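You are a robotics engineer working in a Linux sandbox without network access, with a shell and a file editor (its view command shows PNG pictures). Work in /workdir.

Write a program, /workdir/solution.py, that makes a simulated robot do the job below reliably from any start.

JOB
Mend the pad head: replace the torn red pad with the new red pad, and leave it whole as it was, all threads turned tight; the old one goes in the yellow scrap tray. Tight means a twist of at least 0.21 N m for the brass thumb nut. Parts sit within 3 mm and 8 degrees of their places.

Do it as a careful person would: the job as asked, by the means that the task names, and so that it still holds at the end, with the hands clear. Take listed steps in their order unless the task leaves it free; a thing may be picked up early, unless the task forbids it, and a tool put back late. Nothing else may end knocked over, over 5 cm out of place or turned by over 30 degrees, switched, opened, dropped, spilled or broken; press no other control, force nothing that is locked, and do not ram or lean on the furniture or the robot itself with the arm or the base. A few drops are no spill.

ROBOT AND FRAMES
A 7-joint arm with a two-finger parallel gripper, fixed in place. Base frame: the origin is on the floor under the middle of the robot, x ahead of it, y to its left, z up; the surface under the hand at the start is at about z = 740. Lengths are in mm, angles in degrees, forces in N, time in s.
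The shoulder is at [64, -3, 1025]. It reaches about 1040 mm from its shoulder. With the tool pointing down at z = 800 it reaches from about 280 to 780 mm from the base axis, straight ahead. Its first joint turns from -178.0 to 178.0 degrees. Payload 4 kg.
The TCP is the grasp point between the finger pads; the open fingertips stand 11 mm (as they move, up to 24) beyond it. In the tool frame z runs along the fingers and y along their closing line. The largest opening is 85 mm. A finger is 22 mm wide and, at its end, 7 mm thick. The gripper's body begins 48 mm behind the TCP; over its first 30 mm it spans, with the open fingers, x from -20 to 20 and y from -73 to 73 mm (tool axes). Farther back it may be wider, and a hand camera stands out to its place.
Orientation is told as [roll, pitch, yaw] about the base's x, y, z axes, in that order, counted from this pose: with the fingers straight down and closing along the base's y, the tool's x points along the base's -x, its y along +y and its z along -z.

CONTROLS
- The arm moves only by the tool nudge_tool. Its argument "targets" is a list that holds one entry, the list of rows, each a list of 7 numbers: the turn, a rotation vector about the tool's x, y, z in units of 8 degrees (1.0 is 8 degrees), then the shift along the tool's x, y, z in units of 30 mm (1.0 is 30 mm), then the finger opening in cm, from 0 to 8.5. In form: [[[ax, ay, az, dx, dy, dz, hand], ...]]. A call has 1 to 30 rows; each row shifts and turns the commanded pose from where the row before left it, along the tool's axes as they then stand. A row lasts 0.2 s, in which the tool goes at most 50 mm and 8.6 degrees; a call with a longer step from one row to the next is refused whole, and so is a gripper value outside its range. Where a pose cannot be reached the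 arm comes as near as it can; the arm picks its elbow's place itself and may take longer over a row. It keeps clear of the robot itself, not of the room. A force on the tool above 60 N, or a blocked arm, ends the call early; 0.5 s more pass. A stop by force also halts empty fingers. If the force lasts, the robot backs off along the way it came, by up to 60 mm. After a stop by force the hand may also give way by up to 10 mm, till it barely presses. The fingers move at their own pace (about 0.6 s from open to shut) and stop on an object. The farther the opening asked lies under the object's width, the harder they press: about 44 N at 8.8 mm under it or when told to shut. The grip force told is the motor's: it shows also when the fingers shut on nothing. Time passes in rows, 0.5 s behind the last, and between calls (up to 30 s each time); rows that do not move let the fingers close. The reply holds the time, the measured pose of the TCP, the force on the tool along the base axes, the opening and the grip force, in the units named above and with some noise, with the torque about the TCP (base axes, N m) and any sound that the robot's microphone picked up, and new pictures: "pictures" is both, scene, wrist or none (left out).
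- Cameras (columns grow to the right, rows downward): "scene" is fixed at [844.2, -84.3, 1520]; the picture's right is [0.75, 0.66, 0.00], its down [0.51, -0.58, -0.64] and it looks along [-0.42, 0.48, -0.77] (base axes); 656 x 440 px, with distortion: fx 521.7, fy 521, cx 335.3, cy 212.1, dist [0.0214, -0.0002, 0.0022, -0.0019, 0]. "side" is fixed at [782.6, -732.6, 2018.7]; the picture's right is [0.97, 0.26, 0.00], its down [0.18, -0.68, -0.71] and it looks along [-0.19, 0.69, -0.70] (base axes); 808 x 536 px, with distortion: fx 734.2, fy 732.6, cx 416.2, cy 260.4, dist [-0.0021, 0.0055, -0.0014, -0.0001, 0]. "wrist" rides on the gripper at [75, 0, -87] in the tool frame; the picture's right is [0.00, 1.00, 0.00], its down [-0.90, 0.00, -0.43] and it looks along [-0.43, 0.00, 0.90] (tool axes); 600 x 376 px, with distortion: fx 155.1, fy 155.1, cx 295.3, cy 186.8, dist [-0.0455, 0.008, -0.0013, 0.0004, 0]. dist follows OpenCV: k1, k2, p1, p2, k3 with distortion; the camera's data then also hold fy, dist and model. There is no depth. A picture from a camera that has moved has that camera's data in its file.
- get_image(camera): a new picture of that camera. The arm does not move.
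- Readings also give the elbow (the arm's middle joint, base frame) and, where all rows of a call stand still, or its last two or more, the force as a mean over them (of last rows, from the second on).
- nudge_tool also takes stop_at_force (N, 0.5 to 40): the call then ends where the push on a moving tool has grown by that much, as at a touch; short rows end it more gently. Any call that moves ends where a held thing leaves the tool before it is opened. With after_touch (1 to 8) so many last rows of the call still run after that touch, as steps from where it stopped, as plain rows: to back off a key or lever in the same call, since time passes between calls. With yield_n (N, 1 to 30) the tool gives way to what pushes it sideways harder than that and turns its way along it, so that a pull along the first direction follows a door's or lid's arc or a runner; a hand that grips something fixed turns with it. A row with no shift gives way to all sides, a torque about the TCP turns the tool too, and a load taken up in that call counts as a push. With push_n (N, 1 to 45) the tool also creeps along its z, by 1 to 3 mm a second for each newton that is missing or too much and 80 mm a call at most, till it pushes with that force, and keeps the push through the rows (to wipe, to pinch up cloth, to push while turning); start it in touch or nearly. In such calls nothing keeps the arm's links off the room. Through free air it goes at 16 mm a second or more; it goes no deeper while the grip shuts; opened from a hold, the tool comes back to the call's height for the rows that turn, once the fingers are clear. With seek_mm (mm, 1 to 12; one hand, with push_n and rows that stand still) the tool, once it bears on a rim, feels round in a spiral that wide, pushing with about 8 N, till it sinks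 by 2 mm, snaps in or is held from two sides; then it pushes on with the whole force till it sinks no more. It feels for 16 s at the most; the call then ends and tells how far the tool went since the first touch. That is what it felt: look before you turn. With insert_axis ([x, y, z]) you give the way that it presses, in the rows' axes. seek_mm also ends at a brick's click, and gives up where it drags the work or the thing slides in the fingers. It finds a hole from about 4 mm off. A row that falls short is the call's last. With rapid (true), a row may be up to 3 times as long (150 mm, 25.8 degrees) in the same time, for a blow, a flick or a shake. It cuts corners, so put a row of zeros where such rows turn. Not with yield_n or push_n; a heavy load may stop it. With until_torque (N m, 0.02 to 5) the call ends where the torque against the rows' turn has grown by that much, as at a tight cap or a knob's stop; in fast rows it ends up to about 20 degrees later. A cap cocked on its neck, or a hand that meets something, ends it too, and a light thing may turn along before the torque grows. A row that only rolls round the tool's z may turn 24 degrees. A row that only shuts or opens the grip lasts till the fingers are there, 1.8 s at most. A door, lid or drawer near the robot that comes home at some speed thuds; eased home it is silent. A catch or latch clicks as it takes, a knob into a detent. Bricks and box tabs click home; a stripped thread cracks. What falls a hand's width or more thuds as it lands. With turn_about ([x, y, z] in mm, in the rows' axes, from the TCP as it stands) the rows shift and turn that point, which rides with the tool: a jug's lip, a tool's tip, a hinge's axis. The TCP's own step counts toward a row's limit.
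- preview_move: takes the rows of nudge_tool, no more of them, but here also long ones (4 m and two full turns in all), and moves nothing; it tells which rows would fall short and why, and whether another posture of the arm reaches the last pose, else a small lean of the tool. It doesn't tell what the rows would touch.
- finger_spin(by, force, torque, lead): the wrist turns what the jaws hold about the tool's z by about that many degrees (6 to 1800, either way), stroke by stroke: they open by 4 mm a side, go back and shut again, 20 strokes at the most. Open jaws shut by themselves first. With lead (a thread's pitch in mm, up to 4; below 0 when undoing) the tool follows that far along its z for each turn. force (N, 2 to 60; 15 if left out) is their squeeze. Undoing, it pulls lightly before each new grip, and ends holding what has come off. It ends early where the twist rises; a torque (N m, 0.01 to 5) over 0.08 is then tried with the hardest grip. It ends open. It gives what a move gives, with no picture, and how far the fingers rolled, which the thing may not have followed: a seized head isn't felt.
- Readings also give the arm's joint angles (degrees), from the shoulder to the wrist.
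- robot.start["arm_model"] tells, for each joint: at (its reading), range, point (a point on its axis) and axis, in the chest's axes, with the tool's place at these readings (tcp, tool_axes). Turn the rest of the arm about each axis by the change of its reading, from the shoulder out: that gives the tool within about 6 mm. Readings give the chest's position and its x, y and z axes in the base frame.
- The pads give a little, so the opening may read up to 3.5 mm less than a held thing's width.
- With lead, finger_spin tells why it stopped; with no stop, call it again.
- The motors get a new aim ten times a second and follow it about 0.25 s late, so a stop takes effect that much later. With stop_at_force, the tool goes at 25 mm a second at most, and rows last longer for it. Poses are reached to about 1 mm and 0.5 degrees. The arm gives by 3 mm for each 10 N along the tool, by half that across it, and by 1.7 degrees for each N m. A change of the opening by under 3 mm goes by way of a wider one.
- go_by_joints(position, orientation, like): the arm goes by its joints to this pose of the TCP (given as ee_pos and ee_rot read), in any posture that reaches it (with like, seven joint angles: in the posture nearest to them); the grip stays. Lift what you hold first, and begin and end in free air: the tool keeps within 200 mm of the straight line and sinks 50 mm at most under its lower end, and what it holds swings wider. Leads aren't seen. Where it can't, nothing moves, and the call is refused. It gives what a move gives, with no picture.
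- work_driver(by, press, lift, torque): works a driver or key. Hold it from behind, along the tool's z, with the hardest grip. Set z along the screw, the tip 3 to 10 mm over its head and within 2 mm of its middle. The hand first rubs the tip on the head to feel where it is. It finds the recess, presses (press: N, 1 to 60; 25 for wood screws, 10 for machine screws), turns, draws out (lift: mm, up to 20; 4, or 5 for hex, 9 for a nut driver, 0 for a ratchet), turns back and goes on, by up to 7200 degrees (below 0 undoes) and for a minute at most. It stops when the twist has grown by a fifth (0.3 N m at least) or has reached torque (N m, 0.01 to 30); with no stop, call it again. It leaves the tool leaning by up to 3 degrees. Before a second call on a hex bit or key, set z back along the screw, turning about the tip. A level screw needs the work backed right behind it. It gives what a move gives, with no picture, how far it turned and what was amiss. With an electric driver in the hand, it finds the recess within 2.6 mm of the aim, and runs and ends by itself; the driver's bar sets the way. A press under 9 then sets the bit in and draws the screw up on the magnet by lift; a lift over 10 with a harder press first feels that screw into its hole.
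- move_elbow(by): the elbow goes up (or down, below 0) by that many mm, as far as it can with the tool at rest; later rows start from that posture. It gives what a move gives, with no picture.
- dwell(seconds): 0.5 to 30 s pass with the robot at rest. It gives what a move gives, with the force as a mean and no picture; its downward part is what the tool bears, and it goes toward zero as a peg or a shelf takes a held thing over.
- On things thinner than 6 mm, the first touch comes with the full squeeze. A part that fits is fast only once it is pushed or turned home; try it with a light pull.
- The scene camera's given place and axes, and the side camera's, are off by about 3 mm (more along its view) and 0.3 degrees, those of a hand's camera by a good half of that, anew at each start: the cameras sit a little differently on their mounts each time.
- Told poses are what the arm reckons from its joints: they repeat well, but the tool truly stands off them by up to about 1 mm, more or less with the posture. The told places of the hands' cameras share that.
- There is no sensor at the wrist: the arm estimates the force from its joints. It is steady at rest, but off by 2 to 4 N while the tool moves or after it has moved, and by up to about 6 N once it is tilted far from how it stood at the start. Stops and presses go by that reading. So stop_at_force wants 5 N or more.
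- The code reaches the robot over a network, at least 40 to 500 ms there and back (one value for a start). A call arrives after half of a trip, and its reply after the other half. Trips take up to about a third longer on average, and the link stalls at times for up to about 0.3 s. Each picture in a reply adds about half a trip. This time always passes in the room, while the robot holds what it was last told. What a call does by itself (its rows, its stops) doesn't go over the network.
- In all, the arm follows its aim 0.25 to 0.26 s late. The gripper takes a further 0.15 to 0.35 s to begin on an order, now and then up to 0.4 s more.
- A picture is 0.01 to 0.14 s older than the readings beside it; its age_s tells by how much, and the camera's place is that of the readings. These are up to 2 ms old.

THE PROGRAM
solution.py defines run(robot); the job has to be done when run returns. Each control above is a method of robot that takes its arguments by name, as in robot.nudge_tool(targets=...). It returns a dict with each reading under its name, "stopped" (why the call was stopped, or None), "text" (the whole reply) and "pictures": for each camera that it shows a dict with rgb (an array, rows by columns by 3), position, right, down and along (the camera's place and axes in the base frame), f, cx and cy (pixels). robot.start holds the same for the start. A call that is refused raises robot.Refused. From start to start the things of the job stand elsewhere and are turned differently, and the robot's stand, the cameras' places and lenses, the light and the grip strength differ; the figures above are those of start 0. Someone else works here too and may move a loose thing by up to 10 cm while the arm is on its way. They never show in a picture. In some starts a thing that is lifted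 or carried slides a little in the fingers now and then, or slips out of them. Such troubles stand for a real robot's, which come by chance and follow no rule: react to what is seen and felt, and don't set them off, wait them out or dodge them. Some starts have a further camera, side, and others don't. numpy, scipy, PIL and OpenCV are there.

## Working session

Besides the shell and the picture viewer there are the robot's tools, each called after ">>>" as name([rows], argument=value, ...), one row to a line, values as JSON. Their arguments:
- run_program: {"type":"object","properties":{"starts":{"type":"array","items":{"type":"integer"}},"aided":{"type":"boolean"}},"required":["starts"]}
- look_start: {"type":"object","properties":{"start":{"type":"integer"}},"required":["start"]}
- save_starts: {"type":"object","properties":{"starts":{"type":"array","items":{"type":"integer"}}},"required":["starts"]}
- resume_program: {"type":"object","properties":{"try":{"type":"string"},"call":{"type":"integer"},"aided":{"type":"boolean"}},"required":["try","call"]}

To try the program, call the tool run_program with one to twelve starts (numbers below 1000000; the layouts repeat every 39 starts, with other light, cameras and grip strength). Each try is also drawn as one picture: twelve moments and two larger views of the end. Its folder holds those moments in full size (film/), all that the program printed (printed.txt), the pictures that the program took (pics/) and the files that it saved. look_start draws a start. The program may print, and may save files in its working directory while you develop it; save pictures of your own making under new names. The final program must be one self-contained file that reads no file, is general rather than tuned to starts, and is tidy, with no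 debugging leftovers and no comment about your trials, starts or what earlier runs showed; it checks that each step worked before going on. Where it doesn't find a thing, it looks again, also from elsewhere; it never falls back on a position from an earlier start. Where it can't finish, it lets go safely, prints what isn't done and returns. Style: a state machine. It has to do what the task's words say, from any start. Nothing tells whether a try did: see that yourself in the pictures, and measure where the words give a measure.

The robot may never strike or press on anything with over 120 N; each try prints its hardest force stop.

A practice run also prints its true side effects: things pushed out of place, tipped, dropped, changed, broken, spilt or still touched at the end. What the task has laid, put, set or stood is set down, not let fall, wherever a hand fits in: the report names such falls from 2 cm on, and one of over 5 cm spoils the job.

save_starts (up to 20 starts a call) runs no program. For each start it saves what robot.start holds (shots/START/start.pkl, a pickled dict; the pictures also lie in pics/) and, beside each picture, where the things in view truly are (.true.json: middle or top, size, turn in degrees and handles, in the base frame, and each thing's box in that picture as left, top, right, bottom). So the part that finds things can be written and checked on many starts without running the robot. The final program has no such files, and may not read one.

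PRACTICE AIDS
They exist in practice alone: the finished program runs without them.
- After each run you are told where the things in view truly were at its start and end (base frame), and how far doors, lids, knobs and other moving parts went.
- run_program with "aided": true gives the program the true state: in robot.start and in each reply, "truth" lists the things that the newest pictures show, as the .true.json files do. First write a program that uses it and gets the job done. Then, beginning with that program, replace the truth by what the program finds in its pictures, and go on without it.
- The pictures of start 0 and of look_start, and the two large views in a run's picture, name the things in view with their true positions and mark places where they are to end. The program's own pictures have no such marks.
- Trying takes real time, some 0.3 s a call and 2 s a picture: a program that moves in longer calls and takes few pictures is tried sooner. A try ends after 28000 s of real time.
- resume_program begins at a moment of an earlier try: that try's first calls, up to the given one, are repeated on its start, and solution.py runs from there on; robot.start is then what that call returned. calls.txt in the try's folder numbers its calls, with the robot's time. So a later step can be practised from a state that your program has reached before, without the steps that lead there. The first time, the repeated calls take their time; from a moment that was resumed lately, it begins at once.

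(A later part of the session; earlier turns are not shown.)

```bash
cd /workdir; cat src/f_job.py
```

```text
# ---------------------------------------------------------------- the job

FLAT, TUMBLED, IN_HAND = (5, 5, 0, 0, 0, 10), (5, 5, 4, 8, 8, 10), (4, 1, 3, 2, 8, 4)
STROKE, LOOSE_JAWS, TIGHT_TWIST = 286.0, 39.0, 0.38

State = enum.Enum("State", "POSTURE SURVEY MEASURE PLAN NEXT FIND_TORN LOCATE PICK UNSCREW LIFT PARK "
                           "SCRAP FIT SCREW TIGHTEN CHECK RECOVER GIVE_UP RETREAT END")


class Job:
    """The state machine: each state is the method of its name, which gives the next state.

    `moves` lists what is left to do, each entry a part and the state that puts it down.
    """

    MOST_TRIES = 12

    def __init__(self, robot):
        self.robot = robot
        self.arm = Arm(robot)
        self.eyes = Eyes(self.arm)
        self.bench = Bench(self.arm)
        self.tray = self.cover = self.plate = self.new_pad = self.torn_pad = None
        self.nuts, self.pads, self.moves = [], [], None
        self.tries, self.regrips, self.true_hold, self.trouble = 0, 0, False, None

    @property
    def part(self):
        return self.moves[0][0]

    @property
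    def destination(self):
        return self.moves[0][1]

    def run(self, state=State.POSTURE):
        while state is not State.END:
            try:
                state = getattr(self, state.name.lower())()
            except (Setback, self.robot.Refused) as trouble:
                self.trouble = str(trouble)
                self.tries += 1
                state = {State.GIVE_UP: State.RETREAT, State.RETREAT: State.END}.get(
                    state, State.RECOVER if self.tries < self.MOST_TRIES else State.GIVE_UP)
        self.report()

    def report(self):
        goals = {State.PARK: "taken off", State.SCRAP: "put in the tray", State.FIT: "fitted"}
        if self.moves is None:
            print(f"Not done: nothing was taken apart, because {self.trouble}.")
        elif self.moves:
            print(f"Stopped, because {self.trouble}. Not done:",
                  "; ".join(f"{part.name} not {goals[goal]}" for part, goal in self.moves))
        else:
            print("Done: the new pad is in, both nuts are tight, the cover is on, the torn pad is in the tray.")

    # ------------------------------------------------------------ shared steps

    def travel(self, goal, opening=None):
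        self.arm.opening = opening or self.arm.opening
        self.arm.follow(self.bench.route(goal))

    def look(self, target, *offsets, height=112):
        """Wrist views of a place; each offset is along and across the hand, and its turn from the head's."""
        if not self.arm.load:
            self.arm.opening = 85
        views = []
        for offset in offsets:
            self.travel(self.bench.viewpoint(target, height, *offset))
            views.append(self.eyes.wrist())
        return views

    def look_closely(self, pose):
        return self.look(pose[:3, 3], (10, 0, -80), (115, 0), (60, -70), (0, 0),
                         height=105 + np.clip(pose[2, 3] - self.bench.table, 0, 50) / 2)

    def review(self, views):
        """Finds those loose things again that no longer lie where they were."""
        for thing in self.bench.others(self.part):
            if (thing is self.tray or thing.shape.grips) and self.bench.lies_flat(thing.pose):
                finder = self.bench.finder(thing.shape, views, thing)
                before = finder.quality(thing.pose)
                if before < (0.7 if thing is self.tray else 0.15):
                    pose = finder.search(spots_round(thing.pose[:3, 3], 220))
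                    if finder.quality(pose) > max(before + 0.2, 0.3):
                        thing.pose = thing.twin_near(pose, thing.pose)

    def locate_tray(self):
        tray = self.tray
        views = self.eyes.fixed() + self.look(tray.pose[:3, 3], (40, -70), (110, 0))
        self.review(views)
        finder = self.bench.finder(TRAY, views, tray)
        tray.pose = finder.polish(tray.pose[None])
        if finder.quality(tray.pose) < 0.5:
            raise Setback("the scrap tray isn't seen")

    def pinpoint(self, part, views, near):
        """The pose of a part that lies near the given one, and how much of its outline bears that out."""
        bench = self.bench
        finder = bench.finder(part.shape, views, part)
        pivot = frame(z=part.height / 2)

        def fitted(guess):
            pose, support, _ = fit_edges(part.shape, views, guess, TUMBLED)
            flat = bench.lies_flat(pose)
            if flat:
                pose, support, _ = fit_edges(part.shape, views, levelled(pose, bench.table), FLAT, spans=(3, 1.5))
            quality = finder.quality(pose)
            return support + 0.5 * quality + 0.05 * flat, pose, support * (quality > 0.1)

        spots = spots_round(near[:3, 3], 50 + finder.size / 2, 5)
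        spins = range(0, 90, 22) if part.shape is PAD else (0,)
        found = [finder.search(spots, tumbled) for tumbled in (False, True, True)]
        guesses = [near, part.seat] + [guess @ frame(yaw=spin) for guess in found for spin in spins]
        fits = [fitted(guess) for guess in guesses]
        for _ in range(16):
            _, pose, support = max(fits, key=lambda fit: fit[0])
            if support > 0.9:
                break
            fits.append(fitted(pose @ pivot @ motion(finder.random.normal(size=6) * TUMBLED) @ inverse(pivot)))
        return part.twin_near(pose, part.pose), support

    def check_hold(self):
        """Looks at the held part, and notes how it lies if it has slid in the fingers."""
        arm, part = self.arm, self.arm.load
        view = self.eyes.wrist(hide_load=False)
        pose, support, _ = fit_edges(part.shape, [view], part.pose, IN_HAND, spans=(3, 2, 1.5))
        if support < 0.6:
            guess = Finder(part.shape, [view], [], self.bench.table).polish(part.pose[None], True)
            fits = [fit_edges(part.shape, [view], start, IN_HAND, spans=(10, 6, 4, 2.5, 1.5))
                    for start in (part.pose, guess)]
            pose = max([(pose, support + 0.1)] + fits, key=lambda fit: fit[1])[0]
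        points = np.vstack([np.zeros((1, 3)), match_edges(view, part.shape, part.pose, 1)[0]])
        moved = view.project(place(pose, points)) - view.project(place(part.pose, points))
        if np.percentile(np.linalg.norm(moved, axis=1), 70) > 1.0:
            arm.hold, self.true_hold = inverse(arm.pose) @ pose, False

    def take(self, part, grip):
        """Closes the fingers on a part and makes sure that they have it."""
        arm = self.arm
        arm.set_fingers(grip.width - grip.squeeze)
        if arm.reply["grip_force"] < 3 or not -4 < arm.width - grip.width < 3:
            raise Setback(f"the fingers didn't close on the {part.name}")

    def let_go(self):
        arm, part = self.arm, self.part
        arm.load = None
        arm.set_fingers(max(arm.width, arm.opening) + 14)
        arm.move(arm.aim @ frame(z=part.height + 8), 12)

    def set_down(self, pose):
        """Lowers the held part till it bears, and lets it go. Tells whether it bore where expected."""
        arm = self.arm
        goal = pose @ inverse(arm.hold)
        arm.move(raised(goal, 22))
        if not (arm.feel(raised(goal, 5)) or arm.feel(raised(goal, -15), 6, 1.5)):
            raise Setback(f"nothing bears the {self.part.name}")
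        as_expected = abs(arm.pose[2, 3] - goal[2, 3]) < 3
        self.let_go()
        return as_expected

    def is_threaded(self, part):
        offset = step_between(part.seat, part.pose)
        return part.shape is NUT and np.hypot(*offset[:2]) < 3 and offset[2] < THREAD_START - PLATE_TOP + 2.5

    def wound(self, nut, roll):
        """The hand's pose on a nut that sits on its stud, with the last joint at the given angle."""
        pose = raised(nut.seat, nut.pose[2, 3] - nut.seat[2, 3]) @ grasp_offset(NUT.grips[0])
        return pose @ frame(yaw=roll - self.arm.roll_at(pose))

    def finish_move(self):
        self.moves.pop(0)
        return State.NEXT

    # ------------------------------------------------------------ getting to know the bench

    def posture(self):
        """Brings an arm that stands with its shoulder turned backward into its usual posture."""
        arm = self.arm
        if arm.reply["joint angles"][1] < 0:
            swing = arm.swing(arm.pose)
            pose = frame(*arm.shoulder[:2], self.bench.table + 380, swing) @ frame(360, yaw=-90)
            arm.move(shifted(arm.aim, (pose - arm.aim)[:3, 3]))
            arm.read(self.robot.go_by_joints(position=pose[:3, 3].tolist(), orientation=[0, 0, yaw_of(pose)],
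                                             like=[swing, 10, 0, 80, 0, 90, 90]))
            arm.aim = arm.pose
        return State.SURVEY

    def survey(self):
        arm, bench = self.arm, self.bench
        bench.things.clear()
        views = [self.eyes.wrist()] + self.eyes.fixed()

        def find(name, shape, spots, least, **options):
            finder = bench.finder(shape, views)
            pose = finder.search(spots, **options)
            if finder.quality(pose) < least:
                raise Setback(f"the {name} isn't seen")
            return bench.add(name, shape, pose)

        head = bench.head = find("pad head", HEAD, spots_round(arm.shoulder, 900), 0.15)
        head.pose = head.twin_near(head.pose, frame(yaw=arm.swing(head.pose) - 90))
        centre, facing = head.pose[:3, 3], yaw_of(head.pose)
        offsets = sorted([(-220, -100), (130, -100)], key=lambda o: distance(head.pose @ frame(*o), arm.pose))
        views += self.look(centre, *offsets, height=230 + 15 * self.tries)
        self.tray = find("scrap tray", TRAY, spots_round(centre, 550), 0.4)
        leaflet = find("leaflet", LEAFLET, spots_round(centre, 550), -1, yaws=(facing - 60, facing + 60))
        leaflet.pose, support, _ = fit_edges(LEAFLET, views, leaflet.pose, (15, 15, 0, 0, 0, 4),
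                                             spans=(16, 12, 8, 5, 3))
        if bench.finder(LEAFLET, views, leaflet).quality(leaflet.pose) < 0.5:
            bench.things.remove(leaflet)
        self.new_pad = find("new pad", PAD, spots_round(centre, 600), 0.15)
        bench.map_free_room(views)
        return State.MEASURE

    def measure(self):
        """Finds the head's height by touching a nut, then its place and the wrist camera's own
        error from views with the hand turned both ways."""
        arm, bench, head = self.arm, self.bench, self.bench.head
        views = self.look(head.pose[:3, 3], (130, 0), (-85, 0))
        head.pose = fit_edges(HEAD, views, head.pose, (8, 8, 4, 0, 0, 3), spans=(9, 6, 4, 2))[0]
        touch = head.pose @ frame(STUDS[0], 0, PLATE_TOP + 16 + finger_reach(10))
        self.travel(raised(touch, 30), 10)
        arm.settle(raised(touch, 12), 1)
        if not arm.feel(raised(touch, -10), 6, 1.2) or abs(arm.pose[2, 3] - touch[2, 3]) > 8:
            raise Setback("the nut isn't felt where it is seen")
        arm.follow([arm.aim])
        bench.set_table(head.pose[2, 3] + arm.pose[2, 3] - touch[2, 3])
        head.pose = levelled(head.pose, bench.table)
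        arm.move(raised(touch, 30))
        views += self.look(head.pose[:3, 3], (0, 0), (0, -75),
                           (0, 75, 180), (-85, 0, 180), (0, 0, 180), (130, 0, 180), height=98)
        head.pose, support, correction = fit_edges(HEAD, views, head.pose, (4, 4, 0, 0, 0, 2),
                                                   (2, 2, 3, 0.17, 0.17, 0.17), (7, 5, 3, 2, 1.5))
        if support < 0.55:
            raise Setback("the pad head doesn't look as it should")
        self.eyes.correction = correction
        return State.PLAN

    def plan(self):
        bench, head = self.bench, self.bench.head.pose
        self.cover = bench.add("dust cover", COVER, head @ frame(z=PLATE_TOP))
        self.plate = bench.add("clamp plate", PLATE, head @ frame(z=PLATE_SEAT))
        self.nuts = [bench.add("thumb nut", NUT, head @ frame(x, 0, PLATE_TOP)) for x in STUDS]
        self.pads = [bench.add("pad", PAD, head @ frame(x, 0, PAD_SEAT)) for x in POCKETS]
        self.torn_pad = self.pads[0]
        self.torn_pad.name = "torn pad"
        for part in (self.plate, self.cover, *self.nuts):
            part.spot = bench.find_spot(part, inverse(grasp_offset(part.shape.grips[0])))
        layers = [self.cover, *self.nuts, self.plate]
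        self.moves = ([(part, State.PARK) for part in layers] + [(self.torn_pad, State.SCRAP)]
                      + [(part, State.FIT) for part in [self.new_pad] + layers[::-1]])
        return State.NEXT

    def next(self):
        self.tries = self.regrips = 0
        if not self.moves:
            return State.RETREAT
        return {self.torn_pad: State.FIND_TORN, self.new_pad: State.LOCATE}.get(self.part, State.PICK)

    def find_torn(self):
        """Sees which pocket of the open head holds the red pad."""
        views = self.look(self.bench.head.pose[:3, 3], (60, 0))
        seats = np.array([pad.seat for pad in self.pads])
        redness = Finder(PAD, views, [], self.bench.table).rate(seats)
        for pad, seat in zip(self.pads, seats[np.argsort(-redness)]):
            pad.pose = pad.seat = seat
        self.new_pad.seat = self.torn_pad.seat
        self.locate_tray()
        return State.PICK

    def locate(self):
        """Looks for the part where it was last known, then ever more widely."""
        part, bench = self.part, self.bench
        guess = part.pose
        for radius in (0, 200, 600):
            if radius:
                centre = (part if radius < 300 else bench.head).pose[:3, 3]
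                views = self.look(centre, (50 - radius / 2, -80), (50 + radius / 3, -20), height=220)
                views += self.eyes.fixed()
                self.review(views)
                finder = bench.finder(part.shape, views, part)
                guess = max((finder.search(spots_round(centre, radius), tumbled) for tumbled in (False, True)),
                            key=finder.quality)
            pose, support = self.pinpoint(part, self.look_closely(guess), guess)
            if support > 0.3 and np.linalg.norm((pose - guess)[:2, 3]) > 45:
                pose, support = self.pinpoint(part, self.look_closely(pose), pose)
            if support > 0.5:
                part.pose = pose
                return State.PICK
        self.tries += 2
        raise Setback(f"the {part.name} isn't seen")

    # ------------------------------------------------------------ taking a part up

    def pick(self):
        arm, bench, part = self.arm, self.bench, self.part
        if self.is_threaded(part):
            return State.UNSCREW
        grasp = bench.best_grasp(part)
        standoff = frame(z=part.height - grasp.grip.tips + 14)
        self.travel(part.pose @ grasp.offset @ standoff, grasp.opening)
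        if part.pose is not part.seat:
            pose, support, _ = fit_edges(part.shape, [self.eyes.wrist()], part.pose, FLAT)
            if support < 0.45 or distance(pose, part.pose) > 6:
                raise Setback(f"the {part.name} isn't where it was")
            part.pose = pose
        goal = part.pose @ grasp.offset
        arm.trim()
        arm.settle(goal @ standoff @ frame(z=-6), 1)
        if arm.feel(goal @ frame(z=2)):
            raise Setback(f"the fingers met something at the {part.name}")
        arm.follow([arm.aim])
        arm.trim()
        arm.move(goal)
        self.take(part, grasp.grip)
        flat = bench.lies_flat(part.pose)
        if flat:
            part.pose = fit_edges(part.shape, [self.eyes.wrist()], part.pose, FLAT, spans=(3, 2, 1.5))[0]
        if part.shape.symmetry > 2:
            part.pose = part.twin_near(part.pose, arm.pose)
        arm.load, arm.hold = part, inverse(arm.pose) @ part.pose
        self.true_hold = flat and grasp.grip.squares and np.linalg.norm(grasp.offset[:2, 3]) < 1
        return State.LIFT

    def unscrew(self):
        """Undoes a nut stroke by stroke, till it follows a light pull."""
        arm, nut, grip = self.arm, self.part, NUT.grips[0]
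        goal = self.wound(nut, -STROKE / 2)
        self.travel(raised(goal, 28), LOOSE_JAWS + 6)
        arm.trim()
        if arm.feel(raised(goal, 2)):
            raise Setback("the fingers met something at the nut")
        arm.settle(goal)
        self.take(nut, grip)
        for _ in range(14):
            arm.stroke(grip.width - grip.squeeze, STROKE, LEAD * STROKE / 360)
            rest, height = arm.aim, arm.pose[2, 3]
            nut.pose = arm.pose @ inverse(grasp_offset(grip))
            if nut.pose[2, 3] > self.bench.table + THREAD_START - 2:
                arm.move(raised(rest, 3))
                if arm.pose[2, 3] > height + 1.4:
                    arm.load, arm.hold = nut, inverse(grasp_offset(grip))
                    self.true_hold = False
                    return State.LIFT
                arm.move(rest)
            arm.stroke(LOOSE_JAWS, -STROKE)
        raise Setback("the nut doesn't come off")

    def lift(self):
        arm, part = self.arm, self.part
        if arm.feel(raised(arm.aim, part.shape.entry + 14), 16, 3):
            arm.move(raised(arm.aim, -1))
            self.let_go()
            raise Setback(f"the {part.name} is stuck")
        if self.destination is State.FIT and not self.true_hold and self.regrips < 4:
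            return State.PARK
        return self.destination

    # ------------------------------------------------------------ putting a part down

    def park(self):
        """Puts the held part by on the table, for later or to take it up better."""
        arm, bench, part = self.arm, self.bench, self.part
        self.check_hold()
        for _ in range(3):
            spot = part.spot = bench.find_spot(part, arm.hold)
            self.travel(raised(spot @ inverse(arm.hold), 48))
            self.check_hold()
            self.review([self.eyes.wrist()] + self.eyes.fixed())
            part.spot = bench.find_spot(part, arm.hold)
            if np.abs(step_between(spot, part.spot)).max() < 8:
                break
        else:
            raise Setback(f"there is no free place for the {part.name}")
        if not self.set_down(part.spot):
            raise Setback(f"the {part.name} didn't come to rest as expected")
        part.pose = levelled(part.pose, bench.table)
        if self.destination is State.PARK:
            return self.finish_move()
        self.regrips += 1
        return State.PICK

    def scrap(self):
        """Sets the torn pad down in the tray, after a last look at the tray from right above."""
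        arm, bench, part, tray = self.arm, self.bench, self.part, self.tray
        self.review([self.eyes.wrist()] + self.eyes.fixed())
        for _ in range(3):
            self.travel(raised(bench.find_tray_place(tray, part, arm.hold) @ inverse(arm.hold), 44))
            if bench.finder(TRAY, [self.eyes.wrist()], tray).quality(tray.pose) > 0.7:
                break
            self.locate_tray()
        else:
            raise Setback("the scrap tray isn't where it was")
        self.check_hold()
        pose = bench.find_tray_place(tray, part, arm.hold)
        arm.move(raised(pose @ inverse(arm.hold), 44))
        self.set_down(pose)
        finder = bench.finder(PAD, self.look(pose[:3, 3], (0, 0), (90, 0)), part)
        part.pose = finder.polish(levelled(pose, bench.table + TRAY_FLOOR)[None], True)
        middle = place(inverse(tray.pose) @ part.pose, [(0, 0, 20)])[0]
        if finder.quality(part.pose) < 0.15 or (np.abs(middle) > (55, 40, 36)).any():
            raise Setback("the torn pad isn't seen in the tray")
        return self.finish_move()

    def fit(self):
        """Lowers the held part into its place, feeling round for it if it bears on the rim."""
        arm, part = self.arm, self.part
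        seat = raised(part.seat, THREAD_START - PLATE_TOP) if part.shape is NUT else part.seat
        goal = seat @ inverse(arm.hold)
        entry = part.shape.entry
        self.travel(raised(goal, 44 if part in (self.plate, self.cover) else 20))
        self.check_hold()
        if not self.true_hold and self.regrips < 4:
            return State.PARK
        goal = seat @ inverse(arm.hold)
        arm.trim()
        arm.settle(raised(goal, arm.pose[2, 3] - goal[2, 3] - 3), 1)
        if arm.feel(raised(goal, entry + 8)):
            raise Setback(f"the {part.name} met something over its place")

        def is_home():
            arm.follow([arm.aim])
            return arm.pose[2, 3] - goal[2, 3] < 1.4

        for _ in range(2):
            for height in (7, 5, 3.5, 2.5, 2, 1.5):
                arm.move(raised(goal, entry + height))
                if arm.trim() and height < 4:
                    break
            arm.feel(raised(goal, entry - 3), 5, 0.8) or arm.feel(raised(goal, -3), 6, 1.2)
            if not is_home():
                arm.follow([arm.aim] * 3, push_n=8, seek_mm=3)
            if is_home():
                break
        else:
            arm.move(raised(goal, entry + 20), 5)
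            raise Setback(f"the {part.name} doesn't go into its place")
        if part.shape is NUT:
            return State.SCREW
        self.let_go()
        return State.CHECK

    def screw(self):
        """Spins the nut down most of its thread, with a grip that would slip before it does harm."""
        arm, nut, grip = self.arm, self.part, NUT.grips[0]
        arm.load = None
        arm.set_fingers(LOOSE_JAWS)
        travel = THREAD_START - PLATE_TOP
        nut.pose = raised(nut.seat, travel)
        arm.stroke(LOOSE_JAWS, STROKE / 2 - arm.roll_at(arm.aim))
        arm.settle(self.wound(nut, STROKE / 2), 3)
        sink = LEAD * STROKE / 360
        for count in range(int(travel / sink) - 1):
            push = 1.5 if count == 0 else 0.0
            if push:
                self.take(nut, grip)
                arm.move(raised(arm.aim, -push))
            arm.stroke(grip.width - 5.5, -STROKE, -sink)
            arm.stroke(LOOSE_JAWS, STROKE, push)
            nut.pose = raised(nut.pose, -sink)
        return State.TIGHTEN

    def tighten(self):
        arm, nut = self.arm, self.part
        arm.stroke(LOOSE_JAWS, 60 - arm.roll_at(arm.aim))
        for _ in range(4):
            nut.pose = raised(nut.seat, 1.5)
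            arm.settle(self.wound(nut, arm.roll_at(arm.aim)), 3)
            arm.read(self.robot.finger_spin(by=720, force=20, torque=TIGHT_TWIST, lead=LEAD))
            arm.aim, arm.opening = arm.pose, arm.width
            tight = "torque asked" in arm.reply["text"]
            if tight:
                break
        nut.pose = nut.seat
        arm.move(raised(arm.aim, 30), 12)
        if not tight:
            raise Setback("the nut doesn't get tight")
        return State.CHECK

    def check(self):
        """Sees from three sides whether the part sits in its place."""
        part = self.part
        pose, support, _ = fit_edges(part.shape, self.look_closely(part.seat), part.seat, (2, 2, 2, 2, 2, 2),
                                     spans=(4, 2.5, 1.5))
        offset = step_between(part.seat, pose)
        if support < 0.4 or np.linalg.norm(offset[:3]) > 2 or tilt_of(pose) > 3:
            raise Setback(f"the {part.name} doesn't sit in its place")
        part.pose, part.spot = part.seat, None
        return self.finish_move()

    # ------------------------------------------------------------ trouble, and the end

    def recover(self):
        """Backs off; then puts a held part by, looks for a lost one, or surveys from another side."""
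        arm, bench = self.arm, self.bench
        if not arm.load:
            arm.set_fingers(arm.width + 20)
        arm.feel(arm.aim @ frame(z=np.clip(bench.table + 110 - arm.aim[2, 3], 0, 30)), 16)
        if self.moves is not None:
            return State.PARK if arm.load else State.LOCATE
        swing = bearing(self.eyes.middle(bench.table) - arm.shoulder) + 8 * self.tries * (-1) ** self.tries
        self.travel(frame(*arm.shoulder[:2], bench.table + 300, swing) @ frame(420, yaw=-90))
        return State.SURVEY if self.tries < 5 else State.GIVE_UP

    def give_up(self):
        """Sets down whatever is held, on a free place if there is one."""
        arm = self.arm
        if arm.load:
            try:
                self.travel(raised(self.bench.find_spot(arm.load, arm.hold) @ inverse(arm.hold), 30))
            finally:
                arm.feel(raised(arm.aim, self.bench.table - arm.aim[2, 3]), 6, 2)
                self.let_go()
        return State.RETREAT

    def retreat(self):
        arm = self.arm
        arm.feel(raised(arm.aim, 20), 16)
        if self.moves is not None:
            self.travel(self.bench.viewpoint(self.bench.head.pose[:3, 3], 250, 0, -150), 85)
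        return State.END


def run(robot):
    Job(robot).run()
```

```bash
cd /workdir; cat src/z_dev.py build.py dev/drop.py dev/pins.py dev/ed.py dev/lib.py; ls runs | tail -30
```

```text
# ================= development logging (not part of the final file)
import pickle, time, traceback, base64, zlib
np.set_printoptions(precision=2, suppress=True, linewidth=250)
_LOG = []
_QUIET = []
def log(*a):
    with open('log.txt', 'a') as f: print(*a, file=f)
def six(p): return np.r_[p[:3, 3], Rotation.from_matrix(p[:3, :3]).as_euler('ZYX', degrees=True)]
_STD = ('time_s','ee_pos','ee_rot','ft_force','wrist_torque','width','grip_force','joint angles','elbow','chest position','chest axes','mean force','truth')
class Spy:
    def __init__(s, robot, n=0): s.r = robot; s.start = robot.start; s.Refused = robot.Refused; s.n = n; s.truth = []; s.last = []
    def __getattr__(s, name):
        def call(**kw):
            try: rep = getattr(s.r, name)(**kw)
            except Exception as e:
                s.n += 1; log(f'  #{s.n} {name} REFUSED {e}'); raise
            s.n += 1
            ex = ' | '.join(l for l in rep['text'].split('\n') if not l.startswith('joints allow') and l.split(':')[0] not in _STD)[:260]
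            k = {a: b for a, b in kw.items() if a != 'targets'}
            if 'ee_pos' in rep:
                j = rep['joint angles']
                log(f"  #{s.n} {name[:5]}{len(kw['targets'][0]) if 'targets' in kw else ''} {k or ''} t{rep['time_s']} p{rep['ee_pos']} r{rep['ee_rot']} F{rep.get('mean force', rep['ft_force'])} Tz{rep['wrist_torque'][2]} w{rep['width']} g{rep['grip_force']} j3 {j[2]} j7 {j[6]} e{rep['elbow'][2]:.0f} {ex}")
            else: log(f'  #{s.n} {name} {k}')
            for t in rep.get('truth') or []:
                line = f"{t['name']} {t.get('centre', t.get('top'))} yaw {t.get('yaw')} tilt {t.get('tilt')} z {t.get('foot_top_z')}"
                s.last = rep['truth']
                if line not in s.truth: s.truth.append(line); log('      T', line)
            return rep
        return call
_fit = fit_edges
def fit_edges(shape, views, pose, *a, **k):
    out = _fit(shape, views, pose, *a, **k)
    if _QUIET: return out
    name = [n for n, v in globals().items() if v is shape][0]
    log(f'    fit {name} n{len(views)} sup {out[1]:.2f} step {step_between(pose, out[0])} -> {six(out[0])}' + (f' cam {step_between(np.eye(4), out[2])}' if len(a) > 1 else ''))
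    return out
_q = Finder.quality
def _quality(s, pose):
    if _QUIET: return _q(s, pose)
    q = _q(s, pose); log(f'    quality {[n for n, v in globals().items() if v is s.shape][0]} {q:.2f} {six(pose)}'); return q
Finder.quality = _quality
_bg = Bench.best_grasp
def _best(s, part):
    g = _bg(s, part); log(f'    grasp {g.grip} {six(g.offset)} open {g.opening}'); return g
Bench.best_grasp = _best
_ch = Job.check_hold
def _check(s):
    h = s.arm.hold; _ch(s)
    if s.arm.hold is not h: log(f'    SLID {s.part.name} {step_between(h, s.arm.hold)}')
Job.check_hold = _check
_SHAPES = dict(PAD=PAD, NUT=NUT, PLATE=PLATE, COVER=COVER, HEAD=HEAD, TRAY=TRAY, LEAFLET=LEAFLET)
def _dump(job, state):
    things = job.bench.things
    def enc(v):
        if isinstance(v, Thing): return ('T', things.index(v)) if v in things else None
        if isinstance(v, State): return ('S', v.name)
        if isinstance(v, Shape): return ('H', [n for n, x in _SHAPES.items() if x is v][0])
        if isinstance(v, (list, tuple)): return ('L', [enc(x) for x in v])
        return v
    def d(o): return {k: enc(v) for k, v in vars(o).items() if k not in ('robot', 'arm', 'eyes', 'bench', 'reply')}
    return dict(state=state, n=job.robot.n, job=d(job), arm=d(job.arm), eyes=d(job.eyes), bench=d(job.bench), things=[d(t) for t in things])
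def _load(robot, s):
    things = [Thing.__new__(Thing) for _ in s['things']]
    def dec(v):
        if isinstance(v, tuple): return {'T': lambda x: things[x], 'S': lambda x: State[x], 'H': lambda x: _SHAPES[x], 'L': lambda x: [dec(y) for y in x]}[v[0]](v[1])
        return v
    def mk(o, d): vars(o).update({k: dec(v) for k, v in d.items()}); return o
    for t, d in zip(things, s['things']): mk(t, d)
    job, arm, eyes, bench = (mk(c.__new__(c), s[k]) for c, k in ((Job, 'job'), (Arm, 'arm'), (Eyes, 'eyes'), (Bench, 'bench')))
    job.robot = arm.robot = robot; job.arm = eyes.arm = bench.arm = arm; job.eyes = eyes; job.bench = bench; arm.read(robot.start)
    return job
_vi = View.__init__
def _view_init(s, picture, gains): _vi(s, picture, gains); s.source = ({k: v for k, v in picture.items()}, gains)
View.__init__ = _view_init
def _pack(v): return dict(picture=v.source[0], gains=v.source[1], camera=v.camera, hidden=v.hidden)
_pp = Job.pinpoint
def _pinpoint(s, part, views, near):
    _QUIET.append(1); t = time.process_time()
    try: pose, support = _pp(s, part, views, near)
    finally: _QUIET.clear()
    log(f'    pinpoint {part.name} sup {support:.2f} {six(pose)} tilt {tilt_of(pose):.0f} cpu {time.process_time() - t:.1f}')
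    with open(f'pin{s.robot.n:04d}.pkl', 'wb') as fh:
        fh.write(zlib.compress(pickle.dumps(dict(views=[_pack(v) for v in views], near=near, state=_dump(s, 'LOCATE'), truth=s.robot.last, pose=pose, support=support)), 1))
    return pose, support
Job.pinpoint = _pinpoint
def _wrap(name):
    f = getattr(Job, name.lower())
    def g(s):
        part = s.part.name if s.moves else ''
        log(f"== {name} {part} call {s.robot.n} t {s.arm.reply['time_s']} cpu {time.process_time():.0f}")
        with open('states.pkl', 'ab') as fh: pickle.dump(zlib.compress(pickle.dumps(_dump(s, name))), fh)
        if STOP_AT and STOP_AT(s, name): return State.END
        try: return f(s)
        except (Setback, s.robot.Refused) as e:
            log(f'!! {name}: {e}'); _LOG.append(f'{name}#{s.robot.n}'); raise
    setattr(Job, name.lower(), g)
for _s in State:
    if _s is not State.END: _wrap(_s.name)
RESUME = None
STOP_AT = None
def run(robot):
    try:
        if RESUME:
            s = pickle.loads(zlib.decompress(base64.b64decode(RESUME))); _load(Spy(robot, s['n']), s).run(State[s['state']])
        else: Job(Spy(robot)).run()
    except Exception:
        log(traceback.format_exc()); print(traceback.format_exc()[-700:])
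    print(' '.join(_LOG)[:300])
"""build.py final | dev [extra.py ...] [resume RUN CALL]"""
import sys,glob,pickle,zlib,base64
s=''.join(open(f).read() for f in sorted(glob.glob('/workdir/src/[a-y]_*.py')))
a=sys.argv[1:]
if a[0]=='dev':
    s+=open('/workdir/src/z_dev.py').read()
    if 'resume' in a:
        k=a.index('resume'); f=open(f'/workdir/runs/{a[k+1]}/states.pkl','rb'); blob=None
        try:
            while True:
                b=pickle.load(f); st=pickle.loads(zlib.decompress(b))
                if st['n']==int(a[k+2]) and blob is None: blob=b; print('resume at',st['state'])
        except EOFError: pass
        s+=f'RESUME = {base64.b64encode(blob)!r}\n'
    for x in a[1:]:
        if x.endswith('.py'): s+=open(x).read()
open('/workdir/solution.py','w').write(s); compile(s,'solution.py','exec'); print(len(s.split('\n')),'lines')
# dev only: let parts go at random while they are carried
_follow = Arm.follow
_RNG = []
def _dropping(s, poses, **k):
    if not _RNG: _RNG.append(np.random.default_rng(int(abs(s.pose[0, 3]) * 10) + DROP_SEED))
    r = _RNG[0]
    if s.load and len(poses) > 8 and not k and r.random() < DROP_P:
        n = r.integers(1, len(poses) - 2)
        _follow(s, poses[:n]); lost, s.load = s.load, None; keep = s.opening; s.opening = s.width + 16
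        _follow(s, poses[n:n + 4]); s.opening = keep; lost.pose = s.pose @ s.hold
        raise Setback(f"the {lost.name} was DROPPED")
    return _follow(s, poses, **k)
Arm.follow = _dropping
DROP_P, DROP_SEED = 0.4, 0
exec(open('/workdir/dev/lib.py').read())
import zlib
SH=dict(PAD=PAD,NUT=NUT,PLATE=PLATE,COVER=COVER,HEAD=HEAD,TRAY=TRAY,LEAFLET=LEAFLET)
NAMES={'thumb nut':'brass thumb nut','torn pad':'torn red pad','new pad':'new red pad','clamp plate':'clamp plate','dust cover':'dust cover'}
class R: pass
def case(f,views=True):
    d=pickle.loads(zlib.decompress(open(f,'rb').read())); s=d['state']; i=int(f.split('start')[1].split('/')[0])
    r=R(); r.start=load(i%39)[0]; r.Refused=KeyError; j=Job(r); b=j.bench
    j.arm.reply=dict(j.arm.reply); j.arm.reply['joint angles']=[0]*6+[90]
    for t in s['things']:
        th=b.add(t['name'],SH[t['shape'][1]],t['pose']); th.seat,th.spot=t['seat'],t['spot']
    b.table,b.room,b.head=s['bench']['table'],s['bench']['room'],b.things[0]; j.tray=b.things[1]
    part=b.things[s['job']['moves'][1][0][1][0][1]]; j.moves=[(part,State[s['job']['moves'][1][0][1][1][1]])]
    V=[]
    for p in d['views'] if views else []:
        v=View(p['picture'],p['gains']); v.camera=p['camera']; v.hidden=p['hidden']; v.classes[v.hidden>0]=UNSEEN; V.append(v)
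    T=[t for t in d['truth'] if t['name']==NAMES[part.name]]
    if part.shape is NUT:
        o=[t for t in b.things if t.shape is NUT and t is not part][0]; T=[t for t in T if np.linalg.norm(o.pose[:2,3]-t['centre'][:2])>12]
    c=R(); c.job,c.bench,c.part,c.views,c.near,c.truth,c.pose,c.support=j,b,part,V,d['near'],T[0] if T else None,d['pose'],d['support']
    c.tag=f.split('runs/')[1].replace('_start','/').replace('/pin','#')[:-4]
    return c
def err(c,pose):
    if not c.truth: return 999,0
    return np.linalg.norm(place(pose,[(0,0,c.part.height/2)])[0]-c.truth['centre']),tilt_of(pose)-c.truth['tilt']
def uvz(c): return place(inverse(c.bench.head.pose),[c.truth['centre']])[0].round().astype(int).tolist() if c.truth else None
def files(pat):
    out=[];last=None
    for f in sorted(glob.glob(f'/workdir/runs/{pat}/pin*.pkl')):
        c=case(f,False); k=(c.tag.split('#')[0],c.part.name,str(c.truth and c.truth['centre']),round(np.linalg.norm((c.near-c.pose)[:2,3])/90))
        if k!=last: out.append(f)
        last=k
    return out
def path(tag,batch='010'):
    s,n=tag.split('#'); return f'/workdir/runs/{batch}_start{s}/pin{int(n):04d}.pkl'
def tiles(c,pose=None,size=125,mm=45,classes=False,which=None):
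    out=[]
    for k,v in enumerate(c.views):
        if which and k not in which: continue
        ctr=np.array(c.truth['centre']); d=((ctr-v.camera[:3,3])@v.camera[:3,2]); z=min(size/(155*mm/d),9)
        out.append(crop(draw(v,[] if pose is None else [(c.part.shape,pose)],z,classes),v.project(ctr)*z,size).copy())
    cv2.putText(out[0],c.tag,(3,14),0,.5,(0,255,255),1); return out
def sub(f,a,b,n=1):
    s=open(f).read(); assert s.count(a)>=1,(f,a); open(f,'w').write(s.replace(a,b) if n==0 else s.replace(a,b,n))
def between(f,a,b,new):
    s=open(f).read(); i=s.index(a); j=s.index(b,i); open(f,'w').write(s[:i]+new+s[j:])
A,B,C,D,E,F,Z=['/workdir/src/'+x for x in ('a_geometry.py','b_shapes.py','c_vision.py','d_arm.py','e_bench.py','f_job.py','z_dev.py')]
import sys,glob,time,pickle,json
sys.path.insert(0,'/workdir/dev')
from cam import load
for _f in sorted(glob.glob('/workdir/src/[a-y]_*.py')): exec(compile(open(_f).read(),_f,'exec'))
np.set_printoptions(precision=2,suppress=True,linewidth=200)
_G={}
def gains(s,cam='wrist'):
    if (s,cam) not in _G: _G[s,cam]=white_balance(load(s)[0]['pictures'][cam]['rgb'])
    return _G[s,cam]
def pv(run,name,cam='wrist'):
    p=pickle.load(open(f'/workdir/runs/{run}/{name}.pkl','rb')); v=View(p,gains(int(run.split('start')[1]),cam)); v.pic=p
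    v.hand=np.eye(4); v.hand[:3,3]=p['tcp']; v.hand[:3,:3]=p['R'] if p['R'][2,2]>0 else p['R']@np.diag([-1,1,-1])
    v.truth={}
    for t in p['truth'] or []: v.truth.setdefault(t['name'],[]).append(t)
    if cam=='wrist' and 'finger_blocks' in globals():
        for b in hand_blocks(p['width'])[:7]: v.hide(place(v.hand,b))
    return v
def tpose(t):
    if 'top' in t: return frame(t['top'][0],t['top'][1],740,t['yaw'])
    return frame(t['centre'][0],t['centre'][1],t['foot_top_z'][0],t['yaw'])
PAL=np.array([[0,110,0],[0,0,255],[0,220,255],[255,80,0],[230,230,230],[60,90,130],[0,0,0]],np.uint8)
def draw(v,items,k=1,classes=False,edges=True):
    im=PAL[v.classes] if classes else np.clip(v.rgb[...,::-1],0,255).astype(np.uint8)
    im=cv2.resize(im,None,fx=k,fy=k,interpolation=cv2.INTER_CUBIC).copy()
    for shape,pose in items:
        if edges and shape.outlines:
            pts,n,e,ok=match_edges(v,shape,pose,1.5)
            for q,o in zip((v.project(place(pose,pts))+.5)*k-.5,ok): cv2.circle(im,tuple(np.round(q*8).astype(int).tolist()),8,(255,0,255) if o else (255,255,0),-1,cv2.LINE_AA,3)
        else:
            for p in shape.patches:
                cv2.polylines(im,[cv2.convexHull(np.round(((v.project(place(pose,p.points))+.5)*k-.5)*8).astype(np.int32))],True,(255,0,255),1,cv2.LINE_AA,3)
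    return im
def crop(im,c,r):
    c=np.round(c).astype(int); B=cv2.copyMakeBorder(im,2*r,2*r,2*r,2*r,0); c=np.clip(c,-r,np.array(im.shape[1::-1])+r); return B[c[1]+r:c[1]+3*r,c[0]+r:c[0]+3*r]
def sheet(ims,cols,out='/workdir/pics/z.jpg'):
    h=max(i.shape[0] for i in ims); w=max(i.shape[1] for i in ims)
    ims=[cv2.copyMakeBorder(i,0,h-i.shape[0],0,w-i.shape[1],0) for i in ims]
    while len(ims)%cols: ims.append(ims[0]*0)
    cv2.imwrite(out,np.vstack([np.hstack(ims[k:k+cols]) for k in range(0,len(ims),cols)]))
005_start0
006_start0
007_start1
007_start10
007_start11
007_start12
007_start2
007_start3
007_start4
007_start5
007_start6
007_start7
007_start8
007_start9
008_start0
009_start0
009_start1
009_start12
010_start1
010_start10
010_start14
010_start20
010_start22
010_start26
010_start3
010_start31
010_start33
010_start5
010_start8
010_start9
```

```bash
cd /workdir; python3 build.py dev; cp -r src /tmp/src_v2
```

```text
1508 lines
```

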